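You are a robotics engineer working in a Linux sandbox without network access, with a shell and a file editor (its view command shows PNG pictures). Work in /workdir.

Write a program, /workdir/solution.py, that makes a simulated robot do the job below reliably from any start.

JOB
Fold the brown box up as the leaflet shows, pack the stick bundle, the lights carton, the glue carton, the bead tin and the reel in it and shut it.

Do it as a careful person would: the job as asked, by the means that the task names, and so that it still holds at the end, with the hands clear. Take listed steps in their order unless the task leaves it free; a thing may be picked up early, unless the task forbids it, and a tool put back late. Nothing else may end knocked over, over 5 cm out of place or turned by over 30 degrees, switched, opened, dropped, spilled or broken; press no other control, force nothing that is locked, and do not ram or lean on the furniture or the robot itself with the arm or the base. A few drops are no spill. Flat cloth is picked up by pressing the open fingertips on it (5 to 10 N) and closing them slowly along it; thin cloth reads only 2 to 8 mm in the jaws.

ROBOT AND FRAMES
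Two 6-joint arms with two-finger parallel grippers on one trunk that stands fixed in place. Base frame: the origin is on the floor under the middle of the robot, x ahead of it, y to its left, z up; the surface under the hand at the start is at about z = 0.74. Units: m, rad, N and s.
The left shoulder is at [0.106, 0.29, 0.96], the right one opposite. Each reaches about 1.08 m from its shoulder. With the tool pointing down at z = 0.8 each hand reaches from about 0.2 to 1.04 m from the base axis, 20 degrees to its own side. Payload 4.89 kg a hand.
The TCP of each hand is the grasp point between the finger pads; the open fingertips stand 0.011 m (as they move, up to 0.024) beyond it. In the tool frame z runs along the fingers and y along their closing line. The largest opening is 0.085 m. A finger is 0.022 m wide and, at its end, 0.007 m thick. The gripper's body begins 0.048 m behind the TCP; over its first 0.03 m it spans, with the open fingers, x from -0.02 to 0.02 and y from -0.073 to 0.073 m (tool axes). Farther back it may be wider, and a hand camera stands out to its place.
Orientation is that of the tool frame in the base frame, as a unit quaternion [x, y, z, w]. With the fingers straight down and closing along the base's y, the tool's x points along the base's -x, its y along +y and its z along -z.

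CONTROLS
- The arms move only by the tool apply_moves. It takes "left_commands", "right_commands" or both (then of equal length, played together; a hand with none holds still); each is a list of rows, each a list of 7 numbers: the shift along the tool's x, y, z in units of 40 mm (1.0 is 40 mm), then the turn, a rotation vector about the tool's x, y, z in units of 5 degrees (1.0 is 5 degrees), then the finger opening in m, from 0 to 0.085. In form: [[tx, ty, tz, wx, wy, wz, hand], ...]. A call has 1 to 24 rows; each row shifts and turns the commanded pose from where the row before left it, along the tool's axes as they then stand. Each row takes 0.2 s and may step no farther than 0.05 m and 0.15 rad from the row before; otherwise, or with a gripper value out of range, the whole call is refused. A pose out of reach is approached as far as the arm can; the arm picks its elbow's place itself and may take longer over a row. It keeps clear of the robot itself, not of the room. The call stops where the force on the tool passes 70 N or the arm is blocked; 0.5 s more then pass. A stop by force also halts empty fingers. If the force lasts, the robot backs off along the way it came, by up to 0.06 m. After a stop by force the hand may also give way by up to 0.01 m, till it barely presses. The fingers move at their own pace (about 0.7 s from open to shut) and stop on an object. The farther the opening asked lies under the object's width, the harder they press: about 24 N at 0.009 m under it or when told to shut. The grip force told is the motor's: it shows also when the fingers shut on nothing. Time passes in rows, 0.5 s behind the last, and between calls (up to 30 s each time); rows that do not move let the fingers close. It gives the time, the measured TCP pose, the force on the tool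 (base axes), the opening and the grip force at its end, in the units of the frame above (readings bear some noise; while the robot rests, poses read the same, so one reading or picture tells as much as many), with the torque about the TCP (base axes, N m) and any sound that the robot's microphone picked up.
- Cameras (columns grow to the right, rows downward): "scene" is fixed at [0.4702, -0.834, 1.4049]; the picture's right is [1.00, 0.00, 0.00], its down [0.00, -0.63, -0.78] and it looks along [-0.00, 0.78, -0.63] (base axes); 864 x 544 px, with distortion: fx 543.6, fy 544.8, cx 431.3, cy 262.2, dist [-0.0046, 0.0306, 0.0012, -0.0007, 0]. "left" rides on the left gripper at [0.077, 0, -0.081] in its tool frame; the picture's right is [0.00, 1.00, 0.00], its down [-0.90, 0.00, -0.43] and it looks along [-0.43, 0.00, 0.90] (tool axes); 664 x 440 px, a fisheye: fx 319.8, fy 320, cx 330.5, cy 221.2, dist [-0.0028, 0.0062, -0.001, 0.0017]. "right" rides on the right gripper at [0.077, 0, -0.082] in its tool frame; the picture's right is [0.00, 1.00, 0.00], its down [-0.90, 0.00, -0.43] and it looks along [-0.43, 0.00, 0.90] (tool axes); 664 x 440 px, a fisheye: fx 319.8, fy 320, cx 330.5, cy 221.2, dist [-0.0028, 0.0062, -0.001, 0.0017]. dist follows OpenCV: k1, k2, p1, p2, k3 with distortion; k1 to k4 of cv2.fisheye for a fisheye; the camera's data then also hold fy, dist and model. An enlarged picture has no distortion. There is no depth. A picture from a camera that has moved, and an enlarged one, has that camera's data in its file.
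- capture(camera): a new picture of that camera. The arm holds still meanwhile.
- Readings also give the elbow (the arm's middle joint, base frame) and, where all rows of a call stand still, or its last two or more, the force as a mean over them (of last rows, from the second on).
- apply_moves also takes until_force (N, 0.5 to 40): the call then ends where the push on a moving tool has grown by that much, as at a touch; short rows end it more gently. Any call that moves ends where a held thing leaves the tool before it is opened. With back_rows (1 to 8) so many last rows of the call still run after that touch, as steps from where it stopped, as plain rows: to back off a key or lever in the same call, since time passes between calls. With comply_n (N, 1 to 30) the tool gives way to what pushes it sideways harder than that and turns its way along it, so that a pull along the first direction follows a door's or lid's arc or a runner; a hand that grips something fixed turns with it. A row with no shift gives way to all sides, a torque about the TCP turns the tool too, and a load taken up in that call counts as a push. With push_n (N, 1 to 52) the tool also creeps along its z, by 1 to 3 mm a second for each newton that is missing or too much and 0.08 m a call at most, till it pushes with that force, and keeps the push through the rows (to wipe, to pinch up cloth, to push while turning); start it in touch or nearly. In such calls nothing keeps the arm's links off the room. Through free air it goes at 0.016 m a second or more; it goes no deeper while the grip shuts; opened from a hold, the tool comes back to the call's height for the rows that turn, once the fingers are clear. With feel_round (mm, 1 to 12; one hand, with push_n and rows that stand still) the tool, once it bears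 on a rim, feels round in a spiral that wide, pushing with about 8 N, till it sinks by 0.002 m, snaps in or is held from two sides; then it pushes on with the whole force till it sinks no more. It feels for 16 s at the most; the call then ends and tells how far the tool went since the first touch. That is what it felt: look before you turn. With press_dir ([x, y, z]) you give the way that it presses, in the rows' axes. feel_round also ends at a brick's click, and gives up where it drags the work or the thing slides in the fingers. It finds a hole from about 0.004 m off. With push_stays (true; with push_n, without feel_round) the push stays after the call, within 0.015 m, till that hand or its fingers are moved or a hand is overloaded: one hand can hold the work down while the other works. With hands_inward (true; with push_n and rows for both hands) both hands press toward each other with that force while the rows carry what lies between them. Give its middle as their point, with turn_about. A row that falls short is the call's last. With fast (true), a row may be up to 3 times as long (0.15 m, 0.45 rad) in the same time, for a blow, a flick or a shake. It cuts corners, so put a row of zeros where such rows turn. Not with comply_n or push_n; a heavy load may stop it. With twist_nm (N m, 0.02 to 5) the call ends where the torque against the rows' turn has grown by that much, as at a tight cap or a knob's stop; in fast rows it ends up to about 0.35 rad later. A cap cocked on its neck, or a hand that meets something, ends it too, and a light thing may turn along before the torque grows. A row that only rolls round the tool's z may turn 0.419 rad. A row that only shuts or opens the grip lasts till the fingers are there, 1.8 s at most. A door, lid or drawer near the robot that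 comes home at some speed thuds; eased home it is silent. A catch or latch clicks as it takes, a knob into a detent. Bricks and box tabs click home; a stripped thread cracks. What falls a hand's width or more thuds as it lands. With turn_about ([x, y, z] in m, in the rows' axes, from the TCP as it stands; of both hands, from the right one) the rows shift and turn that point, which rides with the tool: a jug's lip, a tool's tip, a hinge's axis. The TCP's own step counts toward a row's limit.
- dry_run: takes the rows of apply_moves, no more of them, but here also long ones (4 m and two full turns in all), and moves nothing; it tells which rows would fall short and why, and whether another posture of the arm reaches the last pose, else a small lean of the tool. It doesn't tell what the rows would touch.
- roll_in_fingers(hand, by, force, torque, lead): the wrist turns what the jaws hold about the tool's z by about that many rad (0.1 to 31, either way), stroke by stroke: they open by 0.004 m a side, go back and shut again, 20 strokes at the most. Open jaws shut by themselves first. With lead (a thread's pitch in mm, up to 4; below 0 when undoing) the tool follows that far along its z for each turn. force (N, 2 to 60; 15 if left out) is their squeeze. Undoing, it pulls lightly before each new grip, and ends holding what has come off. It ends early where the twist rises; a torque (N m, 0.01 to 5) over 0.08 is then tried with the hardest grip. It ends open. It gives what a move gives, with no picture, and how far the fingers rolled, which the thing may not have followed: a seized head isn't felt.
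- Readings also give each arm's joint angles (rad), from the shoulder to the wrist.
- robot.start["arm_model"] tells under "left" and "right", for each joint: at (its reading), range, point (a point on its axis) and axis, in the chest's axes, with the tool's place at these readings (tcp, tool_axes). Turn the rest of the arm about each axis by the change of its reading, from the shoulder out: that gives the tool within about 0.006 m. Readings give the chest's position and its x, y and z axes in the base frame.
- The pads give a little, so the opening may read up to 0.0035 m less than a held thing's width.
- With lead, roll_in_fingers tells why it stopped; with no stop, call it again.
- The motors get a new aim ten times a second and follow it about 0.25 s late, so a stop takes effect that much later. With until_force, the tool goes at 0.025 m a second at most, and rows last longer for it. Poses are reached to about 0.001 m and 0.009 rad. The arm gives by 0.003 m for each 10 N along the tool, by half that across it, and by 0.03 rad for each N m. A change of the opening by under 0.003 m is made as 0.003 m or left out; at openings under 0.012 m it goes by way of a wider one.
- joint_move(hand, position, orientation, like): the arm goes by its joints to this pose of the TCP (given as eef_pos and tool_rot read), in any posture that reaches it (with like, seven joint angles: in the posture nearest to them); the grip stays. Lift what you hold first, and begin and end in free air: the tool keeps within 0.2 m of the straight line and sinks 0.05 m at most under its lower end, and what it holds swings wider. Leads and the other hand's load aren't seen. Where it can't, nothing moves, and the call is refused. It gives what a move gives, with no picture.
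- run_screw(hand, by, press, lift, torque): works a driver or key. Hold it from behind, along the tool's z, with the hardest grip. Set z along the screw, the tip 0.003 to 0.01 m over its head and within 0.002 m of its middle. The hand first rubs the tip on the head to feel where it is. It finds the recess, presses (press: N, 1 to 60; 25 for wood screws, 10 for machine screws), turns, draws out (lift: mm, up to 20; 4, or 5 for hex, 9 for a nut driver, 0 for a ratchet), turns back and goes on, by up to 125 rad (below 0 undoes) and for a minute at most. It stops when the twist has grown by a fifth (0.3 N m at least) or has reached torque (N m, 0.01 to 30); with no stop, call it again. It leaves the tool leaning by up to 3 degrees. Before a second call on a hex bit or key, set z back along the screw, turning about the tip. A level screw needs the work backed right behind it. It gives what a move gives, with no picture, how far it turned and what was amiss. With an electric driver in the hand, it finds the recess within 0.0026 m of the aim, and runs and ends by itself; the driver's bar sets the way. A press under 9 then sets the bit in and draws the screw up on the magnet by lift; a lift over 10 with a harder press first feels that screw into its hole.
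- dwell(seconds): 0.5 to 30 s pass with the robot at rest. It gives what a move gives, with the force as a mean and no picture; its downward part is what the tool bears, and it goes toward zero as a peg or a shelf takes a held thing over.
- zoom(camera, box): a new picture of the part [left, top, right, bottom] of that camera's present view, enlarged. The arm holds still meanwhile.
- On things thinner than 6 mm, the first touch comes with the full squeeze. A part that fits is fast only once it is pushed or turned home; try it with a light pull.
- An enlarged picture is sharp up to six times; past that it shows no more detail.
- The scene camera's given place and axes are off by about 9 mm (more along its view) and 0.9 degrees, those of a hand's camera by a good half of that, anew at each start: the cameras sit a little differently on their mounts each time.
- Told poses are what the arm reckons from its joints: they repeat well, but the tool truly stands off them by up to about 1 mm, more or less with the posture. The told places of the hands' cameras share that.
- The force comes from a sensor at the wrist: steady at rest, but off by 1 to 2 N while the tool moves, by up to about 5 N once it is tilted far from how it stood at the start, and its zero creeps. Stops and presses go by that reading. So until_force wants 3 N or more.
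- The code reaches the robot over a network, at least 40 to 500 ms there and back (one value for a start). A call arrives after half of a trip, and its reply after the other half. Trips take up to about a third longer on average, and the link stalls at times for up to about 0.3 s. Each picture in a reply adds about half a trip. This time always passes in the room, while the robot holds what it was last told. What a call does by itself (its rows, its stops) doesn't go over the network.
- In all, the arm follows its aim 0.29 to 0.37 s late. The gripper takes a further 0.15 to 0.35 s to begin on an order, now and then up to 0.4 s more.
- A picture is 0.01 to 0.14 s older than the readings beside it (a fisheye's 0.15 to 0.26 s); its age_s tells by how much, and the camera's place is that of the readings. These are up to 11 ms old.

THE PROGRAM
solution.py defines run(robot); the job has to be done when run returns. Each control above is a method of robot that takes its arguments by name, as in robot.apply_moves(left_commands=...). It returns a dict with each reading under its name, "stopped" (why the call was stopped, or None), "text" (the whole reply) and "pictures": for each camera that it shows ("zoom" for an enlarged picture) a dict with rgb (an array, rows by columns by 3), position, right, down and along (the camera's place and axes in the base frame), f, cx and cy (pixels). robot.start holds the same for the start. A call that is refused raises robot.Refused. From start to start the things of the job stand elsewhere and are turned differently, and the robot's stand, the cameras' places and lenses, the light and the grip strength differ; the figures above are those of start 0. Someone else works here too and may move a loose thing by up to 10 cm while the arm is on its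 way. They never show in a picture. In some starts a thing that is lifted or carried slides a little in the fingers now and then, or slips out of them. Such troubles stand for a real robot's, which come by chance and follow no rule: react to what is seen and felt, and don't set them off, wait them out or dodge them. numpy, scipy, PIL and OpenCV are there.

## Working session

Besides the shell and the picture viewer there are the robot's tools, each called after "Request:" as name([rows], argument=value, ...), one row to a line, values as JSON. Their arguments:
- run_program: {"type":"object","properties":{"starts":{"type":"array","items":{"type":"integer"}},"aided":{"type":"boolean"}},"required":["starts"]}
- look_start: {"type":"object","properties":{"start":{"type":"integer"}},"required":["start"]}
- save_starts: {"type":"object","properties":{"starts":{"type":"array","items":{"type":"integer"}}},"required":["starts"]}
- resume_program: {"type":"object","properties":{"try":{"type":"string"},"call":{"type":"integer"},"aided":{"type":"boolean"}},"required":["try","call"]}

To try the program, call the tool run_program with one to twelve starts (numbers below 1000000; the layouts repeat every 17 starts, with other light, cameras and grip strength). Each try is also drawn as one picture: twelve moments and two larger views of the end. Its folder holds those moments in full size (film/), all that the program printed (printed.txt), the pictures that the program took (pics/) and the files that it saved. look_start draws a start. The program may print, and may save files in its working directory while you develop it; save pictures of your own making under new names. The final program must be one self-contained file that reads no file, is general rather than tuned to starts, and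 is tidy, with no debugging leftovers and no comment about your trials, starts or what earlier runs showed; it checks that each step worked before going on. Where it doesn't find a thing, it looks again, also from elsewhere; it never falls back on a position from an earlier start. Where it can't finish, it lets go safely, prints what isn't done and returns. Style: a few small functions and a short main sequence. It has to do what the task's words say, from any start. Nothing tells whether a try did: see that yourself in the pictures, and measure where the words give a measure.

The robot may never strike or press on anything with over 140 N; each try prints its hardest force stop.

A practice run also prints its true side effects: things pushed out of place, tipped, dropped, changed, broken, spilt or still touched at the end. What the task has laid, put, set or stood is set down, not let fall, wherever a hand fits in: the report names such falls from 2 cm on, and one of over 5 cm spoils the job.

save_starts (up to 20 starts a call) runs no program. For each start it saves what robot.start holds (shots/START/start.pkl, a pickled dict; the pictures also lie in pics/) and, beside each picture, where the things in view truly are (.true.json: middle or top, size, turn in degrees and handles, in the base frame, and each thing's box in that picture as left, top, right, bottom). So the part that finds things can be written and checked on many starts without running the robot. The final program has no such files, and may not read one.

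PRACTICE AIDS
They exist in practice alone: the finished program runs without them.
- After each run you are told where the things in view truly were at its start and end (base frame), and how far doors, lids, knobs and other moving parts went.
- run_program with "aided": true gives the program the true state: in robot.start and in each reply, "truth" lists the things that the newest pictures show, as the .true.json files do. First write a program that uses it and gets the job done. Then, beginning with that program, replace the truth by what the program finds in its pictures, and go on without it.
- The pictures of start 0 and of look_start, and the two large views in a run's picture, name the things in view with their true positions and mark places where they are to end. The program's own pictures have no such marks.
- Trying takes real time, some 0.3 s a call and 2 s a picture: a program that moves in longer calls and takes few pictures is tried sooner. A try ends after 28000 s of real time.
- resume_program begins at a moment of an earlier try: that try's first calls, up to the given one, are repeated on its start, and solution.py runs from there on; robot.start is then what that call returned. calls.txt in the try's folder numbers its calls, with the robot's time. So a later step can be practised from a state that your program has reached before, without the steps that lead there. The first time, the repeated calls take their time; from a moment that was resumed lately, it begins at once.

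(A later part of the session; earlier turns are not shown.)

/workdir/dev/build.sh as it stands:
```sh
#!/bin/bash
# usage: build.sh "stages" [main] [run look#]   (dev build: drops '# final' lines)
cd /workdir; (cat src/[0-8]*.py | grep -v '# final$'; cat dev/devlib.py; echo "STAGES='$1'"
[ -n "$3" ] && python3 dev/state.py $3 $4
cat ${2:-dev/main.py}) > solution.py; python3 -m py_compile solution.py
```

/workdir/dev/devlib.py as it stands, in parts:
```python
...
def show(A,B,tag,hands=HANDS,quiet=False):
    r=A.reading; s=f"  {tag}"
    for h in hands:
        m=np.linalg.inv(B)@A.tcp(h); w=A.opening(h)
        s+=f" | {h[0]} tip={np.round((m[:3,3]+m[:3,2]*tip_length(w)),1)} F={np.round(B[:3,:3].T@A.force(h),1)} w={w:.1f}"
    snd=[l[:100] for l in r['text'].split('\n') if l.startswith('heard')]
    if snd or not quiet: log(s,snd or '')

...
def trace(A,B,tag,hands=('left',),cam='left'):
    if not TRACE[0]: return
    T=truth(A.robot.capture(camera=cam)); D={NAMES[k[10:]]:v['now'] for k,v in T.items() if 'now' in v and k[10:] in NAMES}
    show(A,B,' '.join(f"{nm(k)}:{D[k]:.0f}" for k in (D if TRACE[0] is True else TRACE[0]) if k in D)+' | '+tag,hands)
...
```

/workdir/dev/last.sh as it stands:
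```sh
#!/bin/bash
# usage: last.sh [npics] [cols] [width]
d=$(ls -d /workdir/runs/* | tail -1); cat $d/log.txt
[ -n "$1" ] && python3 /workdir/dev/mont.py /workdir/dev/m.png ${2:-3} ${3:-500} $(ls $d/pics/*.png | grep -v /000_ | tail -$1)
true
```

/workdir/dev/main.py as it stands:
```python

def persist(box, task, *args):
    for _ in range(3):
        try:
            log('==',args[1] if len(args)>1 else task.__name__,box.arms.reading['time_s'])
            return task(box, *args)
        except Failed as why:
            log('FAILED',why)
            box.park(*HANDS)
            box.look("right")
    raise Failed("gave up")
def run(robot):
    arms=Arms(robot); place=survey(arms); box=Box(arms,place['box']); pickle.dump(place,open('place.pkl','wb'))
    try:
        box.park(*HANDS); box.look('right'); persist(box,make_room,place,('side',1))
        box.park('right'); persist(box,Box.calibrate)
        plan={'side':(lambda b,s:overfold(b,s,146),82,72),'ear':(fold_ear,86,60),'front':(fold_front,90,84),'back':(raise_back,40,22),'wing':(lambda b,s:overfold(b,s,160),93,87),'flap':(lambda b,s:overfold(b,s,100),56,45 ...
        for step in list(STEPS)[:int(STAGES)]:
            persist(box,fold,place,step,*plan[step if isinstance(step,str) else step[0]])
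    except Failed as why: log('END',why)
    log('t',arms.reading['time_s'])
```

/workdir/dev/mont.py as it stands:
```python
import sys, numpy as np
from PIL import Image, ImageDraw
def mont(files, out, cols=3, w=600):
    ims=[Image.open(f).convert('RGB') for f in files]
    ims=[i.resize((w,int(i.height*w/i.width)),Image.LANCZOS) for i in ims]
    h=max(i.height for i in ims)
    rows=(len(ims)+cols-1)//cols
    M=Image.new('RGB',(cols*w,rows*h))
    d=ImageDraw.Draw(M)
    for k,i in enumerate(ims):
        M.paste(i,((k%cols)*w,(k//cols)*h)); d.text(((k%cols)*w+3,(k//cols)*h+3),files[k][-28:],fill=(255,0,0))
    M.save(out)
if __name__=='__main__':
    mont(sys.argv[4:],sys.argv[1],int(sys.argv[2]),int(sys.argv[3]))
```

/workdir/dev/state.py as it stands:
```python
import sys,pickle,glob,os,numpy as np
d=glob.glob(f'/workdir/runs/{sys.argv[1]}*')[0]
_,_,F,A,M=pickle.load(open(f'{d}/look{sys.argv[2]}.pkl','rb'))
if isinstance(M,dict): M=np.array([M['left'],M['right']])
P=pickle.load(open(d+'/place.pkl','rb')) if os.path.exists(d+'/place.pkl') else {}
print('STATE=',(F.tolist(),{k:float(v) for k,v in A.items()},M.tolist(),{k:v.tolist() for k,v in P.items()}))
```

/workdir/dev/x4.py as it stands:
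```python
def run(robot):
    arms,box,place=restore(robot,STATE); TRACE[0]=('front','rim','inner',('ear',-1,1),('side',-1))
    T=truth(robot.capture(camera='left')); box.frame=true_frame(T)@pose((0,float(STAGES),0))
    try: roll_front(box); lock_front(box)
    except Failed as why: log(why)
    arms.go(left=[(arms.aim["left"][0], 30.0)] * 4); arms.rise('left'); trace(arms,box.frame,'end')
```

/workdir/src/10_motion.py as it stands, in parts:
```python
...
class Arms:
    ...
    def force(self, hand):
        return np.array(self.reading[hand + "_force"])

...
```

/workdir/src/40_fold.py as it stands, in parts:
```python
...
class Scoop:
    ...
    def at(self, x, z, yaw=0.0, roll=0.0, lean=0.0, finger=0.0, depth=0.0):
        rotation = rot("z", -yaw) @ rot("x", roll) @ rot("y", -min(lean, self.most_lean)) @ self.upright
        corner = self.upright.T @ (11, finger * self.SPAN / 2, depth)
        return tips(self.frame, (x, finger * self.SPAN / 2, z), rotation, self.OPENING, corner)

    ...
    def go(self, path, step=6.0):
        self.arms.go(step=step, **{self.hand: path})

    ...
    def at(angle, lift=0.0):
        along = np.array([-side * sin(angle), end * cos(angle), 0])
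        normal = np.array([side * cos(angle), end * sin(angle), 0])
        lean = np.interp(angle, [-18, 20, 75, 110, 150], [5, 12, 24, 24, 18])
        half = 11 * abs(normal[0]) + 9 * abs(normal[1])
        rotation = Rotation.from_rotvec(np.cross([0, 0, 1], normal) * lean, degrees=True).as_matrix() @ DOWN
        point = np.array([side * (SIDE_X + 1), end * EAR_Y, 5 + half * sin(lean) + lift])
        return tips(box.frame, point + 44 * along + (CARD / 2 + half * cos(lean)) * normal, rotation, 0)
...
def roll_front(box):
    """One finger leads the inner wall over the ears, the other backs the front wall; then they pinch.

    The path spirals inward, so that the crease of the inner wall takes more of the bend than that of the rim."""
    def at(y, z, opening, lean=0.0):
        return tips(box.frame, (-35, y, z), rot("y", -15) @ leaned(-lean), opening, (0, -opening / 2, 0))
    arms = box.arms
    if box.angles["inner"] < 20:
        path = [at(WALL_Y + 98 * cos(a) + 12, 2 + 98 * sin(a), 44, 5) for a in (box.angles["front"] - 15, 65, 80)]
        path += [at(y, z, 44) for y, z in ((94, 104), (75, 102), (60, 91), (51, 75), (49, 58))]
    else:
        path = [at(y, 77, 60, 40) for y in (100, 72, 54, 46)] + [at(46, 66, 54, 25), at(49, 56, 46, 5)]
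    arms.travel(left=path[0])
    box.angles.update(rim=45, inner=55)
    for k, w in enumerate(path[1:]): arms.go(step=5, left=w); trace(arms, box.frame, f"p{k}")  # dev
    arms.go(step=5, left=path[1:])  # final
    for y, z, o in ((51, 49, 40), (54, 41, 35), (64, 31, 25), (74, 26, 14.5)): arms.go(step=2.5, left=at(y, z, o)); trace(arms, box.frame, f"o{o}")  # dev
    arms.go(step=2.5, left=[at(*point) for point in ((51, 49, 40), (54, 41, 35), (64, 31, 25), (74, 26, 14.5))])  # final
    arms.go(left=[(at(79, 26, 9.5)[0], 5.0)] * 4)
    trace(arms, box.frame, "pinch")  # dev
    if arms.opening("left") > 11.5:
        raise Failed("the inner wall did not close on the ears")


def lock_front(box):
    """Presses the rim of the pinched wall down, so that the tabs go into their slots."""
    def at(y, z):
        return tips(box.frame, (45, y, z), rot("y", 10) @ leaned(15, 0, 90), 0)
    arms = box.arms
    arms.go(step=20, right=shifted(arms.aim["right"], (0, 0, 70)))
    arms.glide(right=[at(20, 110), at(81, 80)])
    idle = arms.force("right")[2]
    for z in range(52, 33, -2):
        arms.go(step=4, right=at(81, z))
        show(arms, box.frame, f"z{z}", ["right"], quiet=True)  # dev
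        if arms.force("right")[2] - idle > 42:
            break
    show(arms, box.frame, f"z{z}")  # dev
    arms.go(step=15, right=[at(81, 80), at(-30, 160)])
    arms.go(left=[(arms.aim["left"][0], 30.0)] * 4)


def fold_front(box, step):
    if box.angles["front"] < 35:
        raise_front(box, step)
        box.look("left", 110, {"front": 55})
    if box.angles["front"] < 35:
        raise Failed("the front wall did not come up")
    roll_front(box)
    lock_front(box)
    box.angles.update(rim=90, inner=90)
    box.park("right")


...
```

Request:
resume_program(try="034_start10", call=192, aided=true)

```text
start 10: the program ran to its end; ended at 529 s after 44 calls; force stops 0; side effects: none; picture: runs/037_start10/film.png
truly, at the start (base frame, m): brown box middle [0.464, -0.13, 0.741], turned 179.0 degrees; stick bundle middle [0.568, 0.344, 0.754], turned -45.0 degrees; brown box inside top [0.464, -0.132, 0.743], turned 179.0 degrees; lights carton middle [0.517, 0.293, 0.754], turned -45.0 degrees; glue carton middle [0.471, 0.246, 0.753], turned -45.0 degrees; bead tin middle [0.394, 0.228, 0.753], turned -45.0 degrees; reel middle [0.454, 0.169, 0.754], turned -45.0 degrees; brown box left side middle [0.571, -0.131, 0.741], turned to -0.0 degrees (shut 90.0, open 0.0); brown box left back ear middle [0.57, -0.243, 0.741], turned to 0.0 degrees (shut 90.0, open 0.0); brown box left front ear middle [0.572, -0.019, 0.741], turned to -0.0 degrees (shut 90.0, open 0.0); brown box back wall middle [0.463, -0.242, 0.741], turned to -0.0 degrees (shut 90.0, open 0.0); brown box leaflet middle [0.779, -0.181, 0.873], turned -104.0 degrees; brown box front wall middle [0.465, -0.018, 0.741], turned to -0.0 degrees (shut 90.0, open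 0.0); brown box wall top middle [0.465, 0.011, 0.741], turned to -0.0 degrees (shut 90.0, open 0.0); brown box right side middle [0.356, -0.129, 0.741], turned to -0.0 degrees (shut 90.0, open 0.0); brown box inner wall middle [0.465, 0.04, 0.741], turned to -0.0 degrees (shut 90.0, open 0.0)
truly, at the end (base frame, m): brown box middle [0.47, -0.128, 0.741], turned 180.0 degrees; stick bundle middle [0.568, 0.344, 0.754], turned -45.0 degrees; brown box inside top [0.47, -0.13, 0.743], turned 180.0 degrees; lights carton middle [0.517, 0.293, 0.754], turned -45.0 degrees; glue carton middle [0.471, 0.246, 0.753], turned -45.0 degrees; bead tin middle [0.394, 0.228, 0.753], turned -45.0 degrees; reel middle [0.454, 0.169, 0.754], turned -45.0 degrees; brown box wall top middle [0.47, -0.045, 0.793], turned to 81.9 degrees (shut 90.0, open 0.0); brown box right front ear middle [0.417, -0.045, 0.768], turned to 89.6 degrees (shut 90.0, open 0.0); brown box inner wall middle [0.47, -0.049, 0.768], turned to 97.2 degrees (shut 90.0, open 0.0); brown box front wall middle [0.47, -0.042, 0.767], turned to 89.5 degrees (shut 90.0, open 0.0); brown box right side middle [0.388, -0.128, 0.767], turned to 89.0 degrees (shut 90.0, open 0.0); brown box left front ear middle [0.522, -0.045, 0.768], turned to 89.6 degrees (shut 90.0, open 0.0); brown box left back ear middle [0.523, -0.214, 0.768], turned to 85.4 degrees (shut 90.0, open 0.0); brown box left side middle [0.551, -0.129, 0.767], turned to 89.0 degrees (shut 90.0, open 0.0); brown box right back ear middle [0.416, -0.213, 0.768], turned to 86.9 degrees (shut 90.0, open 0.0)
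truly, parts that move: brown box left side turns from 90 (shut) to 0 (open) degrees: -0 at the start, -0 to 89 on the way, 89 at the end; brown box left back ear turns from 90 (shut) to 0 (open) degrees: 0 at the start, 0 to 85.5 on the way, 85.4 at the end; brown box left front ear turns from 90 (shut) to 0 (open) degrees: -0 at the start, -0 to 90 on the way, 89.6 at the end; brown box back wall turns from 90 (shut) to 0 (open) degrees: -0 at the start, -0 to 0.3 on the way, 0 at the end; brown box front wall turns from 90 (shut) to 0 (open) degrees: -0 at the start, -0 to 92.8 on the way, 89.5 at the end; brown box wall top turns from 90 (shut) to 0 (open) degrees: -0 at the start, -0 to 83.3 on the way, 81.9 at the end; brown box right side turns from 90 (shut) to 0 (open) degrees: -0 at the start, -0 to 89 on the way, 89 at the end; brown box inner wall turns from 90 (shut) to 0 (open) degrees: -0 at the start, -0 to 121 on the way, 97.2 at the end
```

```bash
cd /workdir && dev/last.sh
```

```text
  front:65 rim:2 inner:1 e-+:87 s-:81 | p0 | l tip=[-34.  163.   89.6] F=[ 0.6  0.  -1.2] w=43.6 
  front:78 rim:3 inner:2 e-+:87 s-:81 | p1 | l tip=[-34.4 137.7  96.5] F=[-0.2  0.6 -0.9] w=43.6 
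  front:88 rim:4 inner:3 e-+:89 s-:81 | p2 | l tip=[-35.  116.1 104.1] F=[ 0.9  0.7 -1.2] w=43.6 
  front:92 rim:10 inner:9 e-+:100 s-:80 | p3 | l tip=[-34.4  97.5 102.3] F=[1.5 2.2 0.4] w=43.6 
  front:93 rim:23 inner:14 e-+:106 s-:80 | p4 | l tip=[-34.5  82.1  91.9] F=[1.4 2.2 1.3] w=43.6 
  front:93 rim:46 inner:14 e-+:106 s-:80 | p5 | l tip=[-34.1  72.7  76.8] F=[2.  0.4 3.6] w=43.9 
  front:92 rim:55 inner:29 e-+:106 s-:82 | p6 | l tip=[-34.1  69.4  62.1] F=[ 0.4 -1.3  6.7] w=44.3 
  front:92 rim:43 inner:56 e-+:103 s-:84 | o40 | l tip=[-34.1  69.2  54.9] F=[-0.7 -1.4 11.1] w=40.7 
  front:90 rim:51 inner:73 e-+:93 s-:85 | o35 | l tip=[-34.3  71.2  42.4] F=[ 0.2 -0.5  3.1] w=35.3 
STOP stopped in row 5 (left hand): the held thing left the tool; the commanded pose is now the measured one
  front:88 rim:51 inner:99 e-+:89 s-:86 | o25 | l tip=[-34.   75.8  32.8] F=[ 2.7 -3.5  4.2] w=25.6 
  front:89 rim:55 inner:111 e-+:90 s-:87 | o14.5 | l tip=[-34.1  80.   27.6] F=[ 0.6 -3.3  4.9] w=15.5 
STOP stopped in row 3 (left hand): the held thing left the tool; the commanded pose is now the measured one
  front:90 rim:59 inner:120 e-+:90 s-:88 | pinch | l tip=[-35.   84.3  25.4] F=[ 1.6  1.4 -1. ] w=9.4 
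  z38 | r tip=[46.3 81.3 53.8] F=[-6.5 -3.1 39.9] w=0.0 ['heard: click, click']
  z36 | l tip=[-34.7  84.1  25.3] F=[ 4.   1.1 -1.3] w=9.7 | r tip=[46.4 81.3 53.4] F=[-7.7 -3.6 44.7] w=0.0 
  front:90 rim:82 inner:97 e-+:90 s-:89 | end | l tip=[-35.6  84.1 128.3] F=[ 1.3 -0.2 -1.6] w=29.5 
```

```bash
cd /workdir && python3 - <<'EOF'
s=open('src/40_fold.py').read()
old=s[s.index("    show(arms, box.frame, f\"z{z}\")  # dev\n"):s.index("def fold_front")]
new='''    show(arms, box.frame, f"z{z}")  # dev
    arms.go(left=[(arms.aim["left"][0], 30.0)] * 4)
    arms.go(step=4, right=[at(81, z - 3)] * 4)
    trace(arms, box.frame, "home", ["right"])  # dev
    arms.go(step=15, right=[at(81, 80), at(-30, 160)])


'''
open('src/40_fold.py','w').write(s.replace(old,new))
EOF
dev/build.sh 0 dev/x4.py 034 30
```

```text
(no output)
```

Request:
resume_program(try="034_start10", call=234, aided=true)

```text
start 10: the program ran to its end; ended at 604 s after 42 calls; force stops 0; side effects: none; picture: runs/038_start10/film.png
truly, at the start (base frame, m): brown box middle [0.464, -0.13, 0.741], turned 179.0 degrees; stick bundle middle [0.568, 0.344, 0.754], turned -45.0 degrees; brown box inside top [0.464, -0.132, 0.743], turned 179.0 degrees; lights carton middle [0.517, 0.293, 0.754], turned -45.0 degrees; glue carton middle [0.471, 0.246, 0.753], turned -45.0 degrees; bead tin middle [0.394, 0.228, 0.753], turned -45.0 degrees; reel middle [0.454, 0.169, 0.754], turned -45.0 degrees; brown box left side middle [0.571, -0.131, 0.741], turned to -0.0 degrees (shut 90.0, open 0.0); brown box left back ear middle [0.57, -0.243, 0.741], turned to 0.0 degrees (shut 90.0, open 0.0); brown box left front ear middle [0.572, -0.019, 0.741], turned to -0.0 degrees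 (shut 90.0, open 0.0); brown box back wall middle [0.463, -0.242, 0.741], turned to -0.0 degrees (shut 90.0, open 0.0); brown box leaflet middle [0.779, -0.181, 0.873], turned -104.0 degrees; brown box front wall middle [0.465, -0.018, 0.741], turned to -0.0 degrees (shut 90.0, open 0.0); brown box wall top middle [0.465, 0.011, 0.741], turned to -0.0 degrees (shut 90.0, open 0.0); brown box right side middle [0.356, -0.129, 0.741], turned to -0.0 degrees (shut 90.0, open 0.0); brown box inner wall middle [0.465, 0.04, 0.741], turned to -0.0 degrees (shut 90.0, open 0.0)
truly, at the end (base frame, m): brown box middle [0.48, -0.141, 0.742], turned 177.0 degrees; stick bundle middle [0.568, 0.344, 0.754], turned -45.0 degrees; brown box inside top [0.479, -0.142, 0.743], turned 177.0 degrees; lights carton middle [0.517, 0.293, 0.754], turned -45.0 degrees; glue carton middle [0.471, 0.246, 0.753], turned -45.0 degrees; bead tin middle [0.394, 0.228, 0.753], turned -45.0 degrees; reel middle [0.454, 0.169, 0.754], turned -45.0 degrees; brown box wall top middle [0.484, -0.057, 0.792], turned to 95.0 degrees (shut 90.0, open 0.0); brown box right front ear middle [0.432, -0.055, 0.767], turned to 89.6 degrees (shut 90.0, open 0.0); brown box front wall middle [0.484, -0.054, 0.767], turned to 89.5 degrees (shut 90.0, open 0.0); brown box inner wall middle [0.484, -0.06, 0.767], turned to 85.4 degrees (shut 90.0, open 0.0); brown box right side middle [0.398, -0.136, 0.767], turned to 89.8 degrees (shut 90.0, open 0.0); brown box left front ear middle [0.536, -0.06, 0.767], turned to 89.6 degrees (shut 90.0, open 0.0); brown box left back ear middle [0.528, -0.229, 0.767], turned to 84.9 degrees (shut 90.0, open 0.0); brown box left side middle [0.561, -0.145, 0.767],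 turned to 89.8 degrees (shut 90.0, open 0.0); brown box right back ear middle [0.422, -0.223, 0.767], turned to 86.4 degrees (shut 90.0, open 0.0)
truly, parts that move: brown box left side turns from 90 (shut) to 0 (open) degrees: -0 at the start, -0 to 89.8 on the way, 89.8 at the end; brown box left back ear turns from 90 (shut) to 0 (open) degrees: 0 at the start, 0 to 85.5 on the way, 84.9 at the end; brown box left front ear turns from 90 (shut) to 0 (open) degrees: -0 at the start, -0 to 90.3 on the way, 89.6 at the end; brown box back wall turns from 90 (shut) to 0 (open) degrees: -0 at the start, -0 to 0.3 on the way, 0.3 at the end; brown box front wall turns from 90 (shut) to 0 (open) degrees: -0 at the start, -0 to 91 on the way, 89.5 at the end; brown box wall top turns from 90 (shut) to 0 (open) degrees: -0 at the start, -0 to 95.1 on the way, 95 at the end; brown box right side turns from 90 (shut) to 0 (open) degrees: -0 at the start, -0 to 89.8 on the way, 89.8 at the end; brown box inner wall turns from 90 (shut) to 0 (open) degrees: -0 at the start, -0 to 110.6 on the way, 85.4 at the end
```

```bash
cd /workdir && dev/last.sh
```

```text
  front:53 rim:45 inner:55 e-+:87 s-:85 | p0 | l tip=[-29.5  94.8  58.2] F=[-0.1  0.6 -0.9] w=60.8 
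  front:72 rim:45 inner:55 e-+:87 s-:85 | p1 | l tip=[-30.1  77.1  58.7] F=[-1.1  1.5 -1.4] w=60.8 
  front:82 rim:45 inner:55 e-+:88 s-:84 | p2 | l tip=[-29.7  68.6  59.1] F=[-1.1  1.4 -0.1] w=61.2 
  front:81 rim:45 inner:55 e-+:88 s-:84 | p3 | l tip=[-31.3  69.7  55.2] F=[ 0.1  0.6 -0.9] w=54.0 
  front:82 rim:48 inner:57 e-+:88 s-:84 | p4 | l tip=[-33.9  71.9  53.9] F=[ 1.1  1.3 -1.7] w=46.1 
  front:87 rim:50 inner:61 e-+:90 s-:84 | o40 | l tip=[-34.4  70.4  49. ] F=[ 1.6  2.2 -0.2] w=39.6 
  front:90 rim:49 inner:74 e-+:92 s-:84 | o35 | l tip=[-34.4  70.9  42.6] F=[0.1 0.3 2.1] w=35.3 
  front:89 rim:50 inner:95 e-+:91 s-:86 | o25 | l tip=[-33.9  75.6  33.8] F=[0.1 0.5 5.2] w=25.6 
  front:90 rim:69 inner:111 e-+:90 s-:88 | o14.5 | l tip=[-34.3  81.5  26.5] F=[2.7 3.8 2.1] w=13.7 
STOP stopped in row 2 (left hand): the held thing left the tool; the commanded pose is now the measured one
  front:90 rim:70 inner:110 e-+:90 s-:88 | pinch | l tip=[-34.8  83.3  25.5] F=[ 1.6 -3.3 -1.6] w=9.4 
  z44 | r tip=[46.1 80.9 54. ] F=[-3.  -1.5 25.4] w=0.0 ['heard: click, click']
  z34 | l tip=[-35.   83.9  24.8] F=[ 4.2 -0.2 -5.6] w=9.7 | r tip=[46.3 81.3 52.7] F=[-8.3 -3.3 46. ] w=0.0 
  front:90 rim:95 inner:85 e-+:90 s-:90 | home | r tip=[46.7 82.3 52.3] F=[-9.2 -2.3 51.7] w=0.0 
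  front:90 rim:95 inner:85 e-+:90 s-:90 | end | l tip=[-35.4  83.8 126.8] F=[ 1.6 -0.3 -1.4] w=29.9 
```

```bash
cd /workdir && python3 - <<'EOF'
s=open('src/40_fold.py').read()
old=s[s.index("    idle = arms.force(\"right\")[2]\n    for z in range(52, 33, -2):"):s.index("def fold_front")]
new='''    idle, clicked = arms.force("right")[2], False
    for z in range(52, 25, -2):
        arms.go(step=4, right=at(81, z))
        show(arms, box.frame, f"z{z}", ["right"], quiet=True)  # dev
        clicked = clicked or "click" in arms.reading["text"]
        if arms.force("right")[2] - idle > (38 if clicked else 52):
            break
    arms.go(left=[(arms.aim["left"][0], 30.0)] * 4)
    arms.go(step=4, right=[at(81, z - 2)] * 3)
    show(arms, box.frame, "home", ["right"])  # dev
    arms.go(step=15, right=[at(81, 80), at(-30, 160)])


'''
s=s.replace(old,new)
s=s.replace('''    for k, w in enumerate(path[1:]): arms.go(step=5, left=w); trace(arms, box.frame, f"p{k}")  # dev
    arms.go(step=5, left=path[1:])  # final
    for y, z, o in ((51, 49, 40), (54, 41, 35), (64, 31, 25), (74, 26, 14.5)): arms.go(step=2.5, left=at(y, z, o)); trace(arms, box.frame, f"o{o}")  # dev
    arms.go(step=2.5, left=[at(*point) for point in ((51, 49, 40), (54, 41, 35), (64, 31, 25), (74, 26, 14.5))])  # final
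''','''    arms.go(step=5, left=path[1:])
    arms.go(step=2.5, left=[at(*point) for point in ((51, 49, 40), (54, 41, 35), (64, 31, 25), (74, 26, 14.5))])
''').replace('trace(arms, box.frame, "pinch")','show(arms, box.frame, "pinch", ["left"])')
open('src/40_fold.py','w').write(s)
EOF
dev/build.sh 11
```

```text
(no output)
```

Request:
run_program(starts=[10,2], aided=true)

```text
start 10: the program ran to its end; ended at 816 s after 330 calls; force stops 0; side effects: none; picture: runs/039_start10/film.png
truly, at the start (base frame, m): brown box middle [0.464, -0.13, 0.741], turned 179.0 degrees; stick bundle middle [0.568, 0.344, 0.754], turned -45.0 degrees; brown box inside top [0.464, -0.132, 0.743], turned 179.0 degrees; lights carton middle [0.517, 0.293, 0.754], turned -45.0 degrees; glue carton middle [0.471, 0.246, 0.753], turned -45.0 degrees; bead tin middle [0.394, 0.228, 0.753], turned -45.0 degrees; reel middle [0.454, 0.169, 0.754], turned -45.0 degrees; brown box left side middle [0.571, -0.131, 0.741], turned to -0.0 degrees (shut 90.0, open 0.0); brown box left back ear middle [0.57, -0.243, 0.741], turned to 0.0 degrees (shut 90.0, open 0.0); brown box left front ear middle [0.572, -0.019, 0.741], turned to -0.0 degrees (shut 90.0, open 0.0); brown box back wall middle [0.463, -0.242, 0.741], turned to -0.0 degrees (shut 90.0, open 0.0); brown box leaflet middle [0.779, -0.181, 0.873], turned -104.0 degrees; brown box front wall middle [0.465, -0.018, 0.741], turned to -0.0 degrees (shut 90.0, open 0.0); brown box wall top middle [0.465, 0.011, 0.741], turned to -0.0 degrees (shut 90.0, open 0.0); brown box right side middle [0.356, -0.129, 0.741], turned to -0.0 degrees (shut 90.0, open 0.0); brown box inner wall middle [0.465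, 0.04, 0.741], turned to -0.0 degrees (shut 90.0, open 0.0)
truly, at the end (base frame, m): brown box middle [0.472, -0.135, 0.741], turned -179.0 degrees; stick bundle middle [0.568, 0.344, 0.754], turned -45.0 degrees; brown box inside top [0.472, -0.137, 0.743], turned -179.0 degrees; lights carton middle [0.517, 0.293, 0.754], turned -45.0 degrees; glue carton middle [0.471, 0.246, 0.753], turned -45.0 degrees; bead tin middle [0.394, 0.228, 0.753], turned -45.0 degrees; reel middle [0.454, 0.169, 0.754], turned -45.0 degrees; brown box right lid wing middle [0.399, -0.333, 0.825], turned to 93.3 degrees (shut 90.0, open 0.0); brown box wall top middle [0.471, -0.052, 0.792], turned to 92.6 degrees (shut 90.0, open 0.0); brown box left lid wing middle [0.55, -0.331, 0.825], turned to 94.7 degrees (shut 90.0, open 0.0); brown box right back ear middle [0.42, -0.221, 0.767], turned to 85.8 degrees (shut 90.0, open 0.0); brown box left back ear middle [0.527, -0.22, 0.767], turned to 85.8 degrees (shut 90.0, open 0.0); brown box lid middle [0.475, -0.338, 0.806], turned to -1.2 degrees (shut 90.0, open 0.0); brown box right side middle [0.39, -0.137, 0.767], turned to 89.5 degrees (shut 90.0, open 0.0); brown box left side middle [0.554, -0.134, 0.767], turned to 89.5 degrees (shut 90.0, open 0.0); brown box back wall middle [0.474, -0.244, 0.754], turned to 29.6 degrees (shut 90.0, open 0.0)
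truly, parts that move: brown box left side turns from 90 (shut) to 0 (open) degrees: -0 at the start, -0 to 140.5 on the way, 89.5 at the end; brown box left back ear turns from 90 (shut) to 0 (open) degrees: 0 at the start, -12.3 to 145.3 on the way, 85.8 at the end; brown box left front ear turns from 90 (shut) to 0 (open) degrees: -0 at the start, -12.3 to 147.2 on the way, 89.6 at the end; brown box back wall turns from 90 (shut) to 0 (open) degrees: -0 at the start, -0 to 90.5 on the way, 29.6 at the end; brown box front wall turns from 90 (shut) to 0 (open) degrees: -0 at the start, -0 to 92.7 on the way, 89.5 at the end; brown box wall top turns from 90 (shut) to 0 (open) degrees: -0 at the start, -0 to 94.7 on the way, 92.6 at the end; brown box right side turns from 90 (shut) to 0 (open) degrees: -0 at the start, -0 to 141.7 on the way, 89.5 at the end; brown box inner wall turns from 90 (shut) to 0 (open) degrees: -0 at the start, -0 to 119.7 on the way, 86.4 at the end

start 2: the program ran to its end; ended at 1098 s after 427 calls; force stops 0; side effects: none; picture: runs/039_start2/film.png
truly, at the start (base frame, m): brown box middle [0.466, -0.19, 0.741], turned 164.0 degrees; stick bundle middle [0.431, 0.213, 0.754], turned 69.0 degrees; brown box inside top [0.465, -0.191, 0.743], turned 164.0 degrees; lights carton middle [0.498, 0.187, 0.754], turned 69.0 degrees; glue carton middle [0.559, 0.163, 0.753], turned 69.0 degrees; bead tin middle [0.606, 0.1, 0.753], turned 69.0 degrees; reel middle [0.637, 0.178, 0.754], turned 69.0 degrees; brown box leaflet middle [0.776, -0.243, 0.873], turned -98.0 degrees; brown box left side middle [0.569, -0.219, 0.741], turned to -0.0 degrees (shut 90.0, open 0.0); green picking tray middle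 [0.524, 0.177, 0.745], turned 69.0 degrees; brown box left back ear middle [0.538, -0.327, 0.741], turned to 0.0 degrees (shut 90.0, open 0.0); brown box left front ear middle [0.6, -0.111, 0.741], turned to -0.0 degrees (shut 90.0, open 0.0); brown box back wall middle [0.435, -0.297, 0.741], turned to -0.0 degrees (shut 90.0, open 0.0); brown box front wall middle [0.497, -0.082, 0.741], turned to -0.0 degrees (shut 90.0, open 0.0); brown box wall top middle [0.505, -0.054, 0.741], turned to -0.0 degrees (shut 90.0, open 0.0); brown box inner wall middle [0.513, -0.027, 0.741], turned to -0.0 degrees (shut 90.0, open 0.0)
truly, at the end (base frame, m): brown box middle [0.533, -0.208, 0.787], turned 164.0 degrees; stick bundle middle [0.431, 0.213, 0.754], turned 69.0 degrees; brown box inside top [0.532, -0.21, 0.788], turned 164.0 degrees; lights carton middle [0.498, 0.187, 0.754], turned 69.0 degrees; glue carton middle [0.559, 0.163, 0.753], turned 69.0 degrees; bead tin middle [0.606, 0.1, 0.753], turned 69.0 degrees; reel middle [0.637, 0.178, 0.754], turned 69.0 degrees; brown box wall top middle [0.545, -0.166, 0.875], turned to 92.7 degrees (shut 90.0, open 0.0); brown box front wall middle [0.55, -0.151, 0.855], turned to 89.5 degrees (shut 90.0, open 0.0); brown box inner wall middle [0.548, -0.156, 0.851], turned to 86.5 degrees (shut 90.0, open 0.0); brown box right side middle [0.451, -0.199, 0.809], turned to 89.5 degrees (shut 90.0, open 0.0); brown box left side middle [0.608, -0.244, 0.809], turned to 89.5 degrees (shut 90.0, open 0.0); brown box right back ear middle [0.458, -0.276, 0.764], turned to 85.7 degrees (shut 90.0, open 0.0); brown box left back ear middle [0.561, -0.305, 0.764], turned to 87.3 degrees (shut 90.0, open 0.0); green picking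 tray middle [0.524, 0.177, 0.745], turned 69.0 degrees; brown box back wall middle [0.506, -0.304, 0.741], turned to 31.9 degrees (shut 90.0, open 0.0)
truly, parts that move: brown box left side turns from 90 (shut) to 0 (open) degrees: -0 at the start, -0 to 141.8 on the way, 89.5 at the end; brown box left back ear turns from 90 (shut) to 0 (open) degrees: 0 at the start, -14.9 to 148.3 on the way, 87.3 at the end; brown box left front ear turns from 90 (shut) to 0 (open) degrees: -0 at the start, -14.9 to 148.8 on the way, 89.6 at the end; brown box back wall turns from 90 (shut) to 0 (open) degrees: -0 at the start, -0 to 90.5 on the way, 31.9 at the end; brown box front wall turns from 90 (shut) to 0 (open) degrees: -0 at the start, -0 to 92.8 on the way, 89.5 at the end; brown box wall top turns from 90 (shut) to 0 (open) degrees: -0 at the start, -0 to 94.9 on the way, 92.7 at the end; brown box inner wall turns from 90 (shut) to 0 (open) degrees: -0 at the start, -0 to 120.3 on the way, 86.5 at the end; brown box lid flap turns from 90 (shut) to 0 (open) degrees: 0 at the start, 0 to 96 on the way, 56 at the end
```

```bash
cd /workdir; for d in runs/039*; do echo $d; grep -v "down |\|edge |\|held |\|ear |\|top |" $d/log.txt; done
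```

```text
runs/039_start10
{'table': (array([ 693., -116.]), np.float64(0.0), 0.79), 'leaflet': (array([ 687., -167.]), np.float64(-13.0), 0.75), 'tray': (array([502., 286.]), np.float64(-45.0), 0.61), 'box': (array([ 461., -133.]), np.float64(-0.0), 0.75)}
  look#5r n=268 465,-126,-0.8 err 1.7,4.3,-0.2 
== ('side', 1) 21.1
== calibrate 25.7
  look#13r n=164 464,-131,-0.6 err 0.2,-0.7,-0.0 
mount [ 6.7  7.   5.2 -0.1  0.1  0.3 -6.2 -3.7 -1.2 -0.4  0.2 -0.1]
== ('side', 1) 79.6
  look#14r n=239 464,-130,-0.6 err -0.1,-0.3,0.1 
  lifted | r tip=[-59.9  -1.8  15.6] F=[-8.4 -0.9 -1.6] w=29.5 
  look#15r n=234 464,-131,-0.7 err 0.1,-0.3,-0.1 s+:85/84
== ('side', -1) 141.0
  look#16r n=229 464,-131,-0.7 err 0.7,-0.3,-0.2 
  lifted | r tip=[-59.6  -3.   13.9] F=[-4.9 -0.2 -3.6] w=29.5 
  look#17r n=210 466,-132,-0.5 err -0.2,-0.6,-0.0 s-:85/84
== ('ear', -1, 1) 202.5
  look#18l n=183 466,-132,-0.3 err 0.1,-1.4,-0.0 
  look#19l n=198 467,-132,-0.3 err 0.2,-1.3,0.0 e-+:85/88
== ('ear', -1, -1) 259.6
  look#20r n=200 466,-132,-0.2 err -0.1,-0.7,-0.1 
  look#21r n=209 467,-132,-0.3 err 0.3,-0.3,-0.2 e--:85/86
== ('ear', 1, -1) 318.6
  look#22r n=211 467,-132,-0.3 err 0.3,-0.1,-0.2 
  look#23r n=219 467,-132,-0.4 err 0.1,-0.3,-0.0 e+-:87/86
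== ('ear', 1, 1) 375.9
  look#24l n=188 468,-133,-0.3 err 0.2,-1.4,0.0 
  look#25l n=188 468,-133,-0.2 err 0.0,-1.6,-0.0 e++:88/88
== front 433.0
  look#26l n=195 468,-133,-0.1 err 0.0,-1.3,0.2 
  lifted | l tip=[-112.1   -0.8   12.7] F=[-1.5  0.5 -2.3] w=29.5 
  look#27l n=184 470,-134,-0.2 err 0.2,-2.1,-0.0 front:52/51
  pinch | l tip=[-35.2  85.1  26.8] F=[0.3 4.8 5.8] w=9.4 
  z40 | r tip=[45.3 81.4 54.1] F=[-8.3 -2.1 33.6] w=0.0 ['heard: click, click']
  home | r tip=[46.1 81.9 52.2] F=[-5.8 -2.1 40.3] w=0.0 
  look#28l n=277 471,-134,0.3 err -0.1,-0.9,0.1 rim:90/93 front:89/90 inner:90/86 e-+:86/90 s-:91/90 s+:90/90
== back 533.7
room back 41 -> [ 471. -134.] 0 41
  look#29r n=232 471,-134,0.1 err 0.0,-0.2,-0.2 inner:90/86 rim:90/93 e-+:86/90
  lifted | r tip=[-263.2   -2.1   13.8] F=[-1.4 -0.1 -0.5] w=29.9 
  look#30r n=248 472,-135,0.2 err 0.0,-1.2,-0.1 inner:90/86 e-+:86/90
== ('wing', 1) 603.9
  look#31r n=191 471,-135,0.6 err -1.0,-1.3,0.4 e+-:89/86 base:26/28
  lifted | r tip=[-52.3  -2.3  15. ] F=[-7.5  0.5 -2.2] w=29.5 
  look#32r n=187 470,-136,0.7 err -1.6,-1.0,0.4 w+:94/95 e+-:89/86
  look#33r n=289 472,-134,0.2 err 0.4,-0.5,-0.0 back:28/28 inner:90/86 base:0/0
== ('wing', -1) 674.4
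  look#34r n=209 473,-136,0.0 err 0.9,-1.3,-0.2 base:0/28
  lifted | r tip=[-52.   -2.3  14. ] F=[-6.  -0.8 -2.7] w=29.9 
  look#35r n=225 473,-137,0.6 err 1.1,-1.7,-0.3 w-:95/93 base:0/28
  look#36r n=305 472,-136,0.7 err 0.0,-0.8,-0.1 back:29/29
== flap 742.9
  look#37r n=230 473,-137,0.6 err 1.0,-2.0,-0.2 s+:81/90 base:0/30
  lifted | r tip=[-50.5  -3.2  15.2] F=[-5.3 -1.7 -0.5] w=30.2 
  look#38r n=206 473,-137,0.6 err 1.0,-1.3,-0.3 w-:89/93 flap:57/57 s+:82/90 base:0/30
  look#39r n=342 472,-136,0.8 err -0.3,-0.3,-0.1 w-:88/93 s+:91/90 back:29/30
t 815.7
runs/039_start2
{'table': (array([ 652., -218.]), np.float64(0.5), 0.81), 'leaflet': (array([ 687., -245.]), np.float64(-8.0), 0.72), 'tray': (array([530., 174.]), np.float64(68.5), 0.63), 'box': (array([ 470., -196.]), np.float64(-15.0), 0.73)}
  look#5r n=99 480,-187,-15.6 err 12.7,6.0,0.4 
== ('side', 1) 23.2
== calibrate 28.0
  look#13r n=165 467,-191,-16.1 err 1.3,-0.6,-0.1 
mount [  2.4  -1.1   6.9  -0.3   0.4   0.4   0.9  -6.6 -12.3  -0.1  -0.4   0.6]
== ('side', 1) 86.5
  look#14r n=243 467,-190,-16.2 err 1.1,-0.1,-0.1 
  lifted | r tip=[-60.4  -2.7  14.4] F=[-8.3 -0.4 -1.7] w=29.6 
  look#15r n=235 467,-191,-16.3 err 1.2,-0.5,-0.0 s+:85/84
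== ('side', -1) 152.7
  look#16r n=233 468,-191,-16.3 err 1.4,-0.5,0.0 
  lifted | r tip=[-60.2  -3.1  14.4] F=[-5.8 -1.1 -3.2] w=29.6 
  look#17r n=215 470,-192,-16.1 err 0.9,-0.4,0.0 s-:84/84
== ('ear', -1, 1) 215.9
  look#18l n=182 469,-192,-16.0 err 1.0,-0.9,-0.2 
  look#19l n=195 470,-192,-15.9 err 1.4,-1.0,-0.1 e-+:85/86
== ('ear', -1, -1) 276.2
room ('ear', -1, -1) -10 -> [ 533. -189.] -16 43
  look#20r n=252 509,-193,-16.0 err 1.1,-0.7,0.1 
  look#21r n=201 509,-194,-16.0 err 1.0,-0.8,-0.1 
  look#22r n=208 510,-194,-16.0 err 1.3,-0.3,-0.1 e--:85/86
== ('ear', 1, -1) 368.4
  look#23r n=213 510,-194,-16.0 err 1.4,-0.4,-0.1 
  look#24r n=212 511,-194,-16.0 err 1.2,-0.3,-0.1 e+-:89/88
== ('ear', 1, 1) 428.8
  look#25l n=192 510,-194,-16.0 err 1.2,-1.1,-0.2 
  look#26l n=204 511,-194,-15.9 err 1.4,-0.9,-0.2 e++:89/89
== front 489.3
  look#27l n=196 511,-195,-15.9 err 1.1,-0.9,0.0 
  lifted | l tip=[-112.7   -1.3   13.3] F=[-3.  -0.2 -0.9] w=29.9 
  look#28l n=186 512,-196,-15.8 err 1.2,-1.8,-0.1 front:52/52
  pinch | l tip=[-34.1  84.8  27.3] F=[-1.3  5.1  5.9] w=9.3 
  z40 | r tip=[45.6 81.1 53.4] F=[-7.7 -5.6 33.9] w=0.0 ['heard: click, click']
  home | r tip=[46.2 81.6 51.9] F=[-5.1 -3.2 37.9] w=0.0 
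  look#29l n=301 515,-195,-15.5 err 1.9,0.2,-0.0 rim:90/93 front:90/90 inner:90/86 e-+:87/90 s-:90/90 s+:91/90
== back 594.5
room back 84 -> [ 515. -195.] -16 84
  look#30r n=216 514,-196,-15.6 err 1.2,-0.7,-0.1 inner:90/86 rim:90/93 e-+:87/90
  lifted | r tip=[-263.    -1.6   13.4] F=[-1.2 -0.4 -1.4] w=29.6 
  look#31r n=239 516,-197,-15.6 err 1.4,-1.5,-0.3 inner:90/86 rim:90/93 e-+:86/90 e+-:92/88
== ('wing', 1) 667.4
  look#32r n=206 515,-197,-15.1 err 1.2,-0.6,-0.1 e+-:93/88 base:26/27
  lifted | r tip=[-52.6  -2.1  14.9] F=[-6.6 -0.6 -3.1] w=29.6 
  look#33r n=206 514,-197,-15.1 err 0.5,-0.7,0.2 w+:93/94 e+-:93/87
  look#34r n=293 516,-196,-15.5 err 1.5,-0.5,-0.3 rim:90/93 e+-:95/87 back:28/27 base:0/0
== ('wing', -1) 741.2
room ('wing', -1) -8 -> [ 538. -192.] -15 14
  look#35r n=276 529,-196,-16.3 err 1.6,-0.1,-0.1 inner:90/86 e-+:85/90 e+-:96/87
  look#36r n=294 536,-194,-16.8 err 1.7,-0.2,-0.3 inner:90/86 e-+:85/90 e+-:94/87
  look#37r n=207 538,-196,-17.2 err 3.6,-1.6,-0.7 e+-:94/87 base:0/31
  lifted | r tip=[-51.8  -2.7  13.4] F=[-6.1 -1.3 -3.5] w=29.9 
  look#38r n=221 539,-197,-16.8 err 4.3,-1.5,-0.7 e+-:94/87 w-:94/95 base:0/31
  look#39r n=140 559,-124,-17.1 err 3.4,75.1,-1.0 front:97/90 inner:90/86 e-+:84/90 s+:44/90 e+-:94/87 base:28/30
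  look#40r n=241 534,-213,-16.6 err 3.4,-17.4,-0.5 front:96/90 inner:90/86 s+:62/90 base:5/30
FAILED ('wing', -1) stands at only 87 degrees
  look#41r n=297 537,-200,-16.6 err 3.5,-4.0,-0.5 front:101/90 inner:90/86 e-+:108/90 e++:101/90 s+:59/90 e+-:79/87 base:5/30
== ('wing', -1) 905.3
  look#42r n=257 538,-197,-16.6 err 3.5,-1.3,-0.5 e+-:79/87 w-:86/95 s+:59/90 base:0/31
  look#43r n=224 539,-197,-16.7 err 3.6,-1.5,-0.7 e+-:79/87 w-:95/96 s+:59/90 base:0/31
  look#44r n=65 564,-114,-17.4 err 3.9,85.7,-1.3 front:101/90 inner:90/86 e-+:108/90 e++:101/90 s+:47/90 e+-:79/87 base:46/30
  look#45r n=291 538,-197,-16.2 err 1.6,-0.9,-0.1 front:166/90 inner:90/86 e-+:108/90 e++:101/90 s+:91/90 base:30/30
  look#46r n=279 537,-196,-16.4 err 1.6,-0.9,-0.3 back:35/34 base:0/0
== flap 1022.7
  look#47r n=211 539,-198,-16.6 err 3.5,-1.2,-0.4 s+:84/90 base:0/32
  lifted | r tip=[-50.   -1.9  15.3] F=[-3.3 -1.1 -1.5] w=29.9 
  look#48r n=211 540,-197,-16.7 err 3.4,-0.8,-0.6 flap:55/56 s+:83/90 base:0/32
  look#49r n=71 574,-197,-36.5 err 36.3,9.5,-20.4 front:164/90 inner:90/86 e-+:84/90 base:0/32
t 1098.0
```

```bash
cd /workdir; python3 dev/mont.py dev/m.png 2 664 $(ls runs/033_start6/pics/*left.png | tail -2) $(ls runs/033_start9/pics/*left.png | tail -2) $(ls runs/033_start10/pics/*left.png | tail -2); cat dev/x3.py dev/vlib.py
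```

```text
def run(robot):
    A=Arms(robot); I=np.eye(4)
    def shot(h):
        A.wait(0.5); r=robot.capture(camera=h); return truth(r)
    T=truth(robot.start)
    for tilt in (-10,30):
        A.go(**{h:(pose((430,s*280,1200),rot('y',-tilt)@DOWN),0) for h,s in (('left',1),('right',-1))})
        for h in HANDS: T.update(shot(h))
    B=true_frame(T); log(B)
    pickle.dump((T,B),open('truth.pkl','wb'))
    for h,o in (('right','left'),('left','right')):
        s=1 if o=='left' else -1
        A.go(**{o:A.over(o,(pose((400,s*560,1150),DOWN),0))})
        for yaw,z,y,lean in ((0,330,-60,0),(90,330,0,0),(-90,330,0,0),(0,200,0,0),(0,260,-s*150,25)):
            try: A.go(**{h:A.over(h,(B@pose((0,y,z),rot('x',s*lean)@rot('z',yaw)@DOWN),0),1080)}); shot(h)
            except Failed: pass
        A.go(**{h:A.over(h,A.aim[h],1100)[0]})
    t=T['lights carton']; R=rot('z',(t['yaw']+90)%180-90)@DOWN; c=np.array(T['glue carton']['centre'])*1000
    for z in (950,860):
        A.go(left=A.over('left',(pose((c[0],c[1],z),R),0 if z>900 else 60))); shot('left')
import sys,glob,json,pickle,numpy as np,cv2
from PIL import Image
def log(*a): print(*a)
def show(*a,**k): pass
def peek(*a,**k): pass
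for f in sorted(glob.glob('/workdir/src/[0-8]*.py')): exec(compile(open(f).read(),f,'exec'))
np.set_printoptions(suppress=True,precision=2,linewidth=200)
def load(path):
    p=json.load(open(path[:-4]+'.json')); p['rgb']=np.array(Image.open(path).convert('RGB')); return p
def pics(d): return sorted(glob.glob(f'/workdir/runs/{d}/pics/*.png'))
def save(im,name='/workdir/dev/m.png'): Image.fromarray(np.clip(im,0,255).astype(np.uint8)).save(name)
def grid(ims,cols):
    ims=list(ims)+[np.zeros_like(ims[0])]*(-len(ims)%cols)
    return np.vstack([np.hstack(ims[k:k+cols]) for k in range(0,len(ims),cols)])
```

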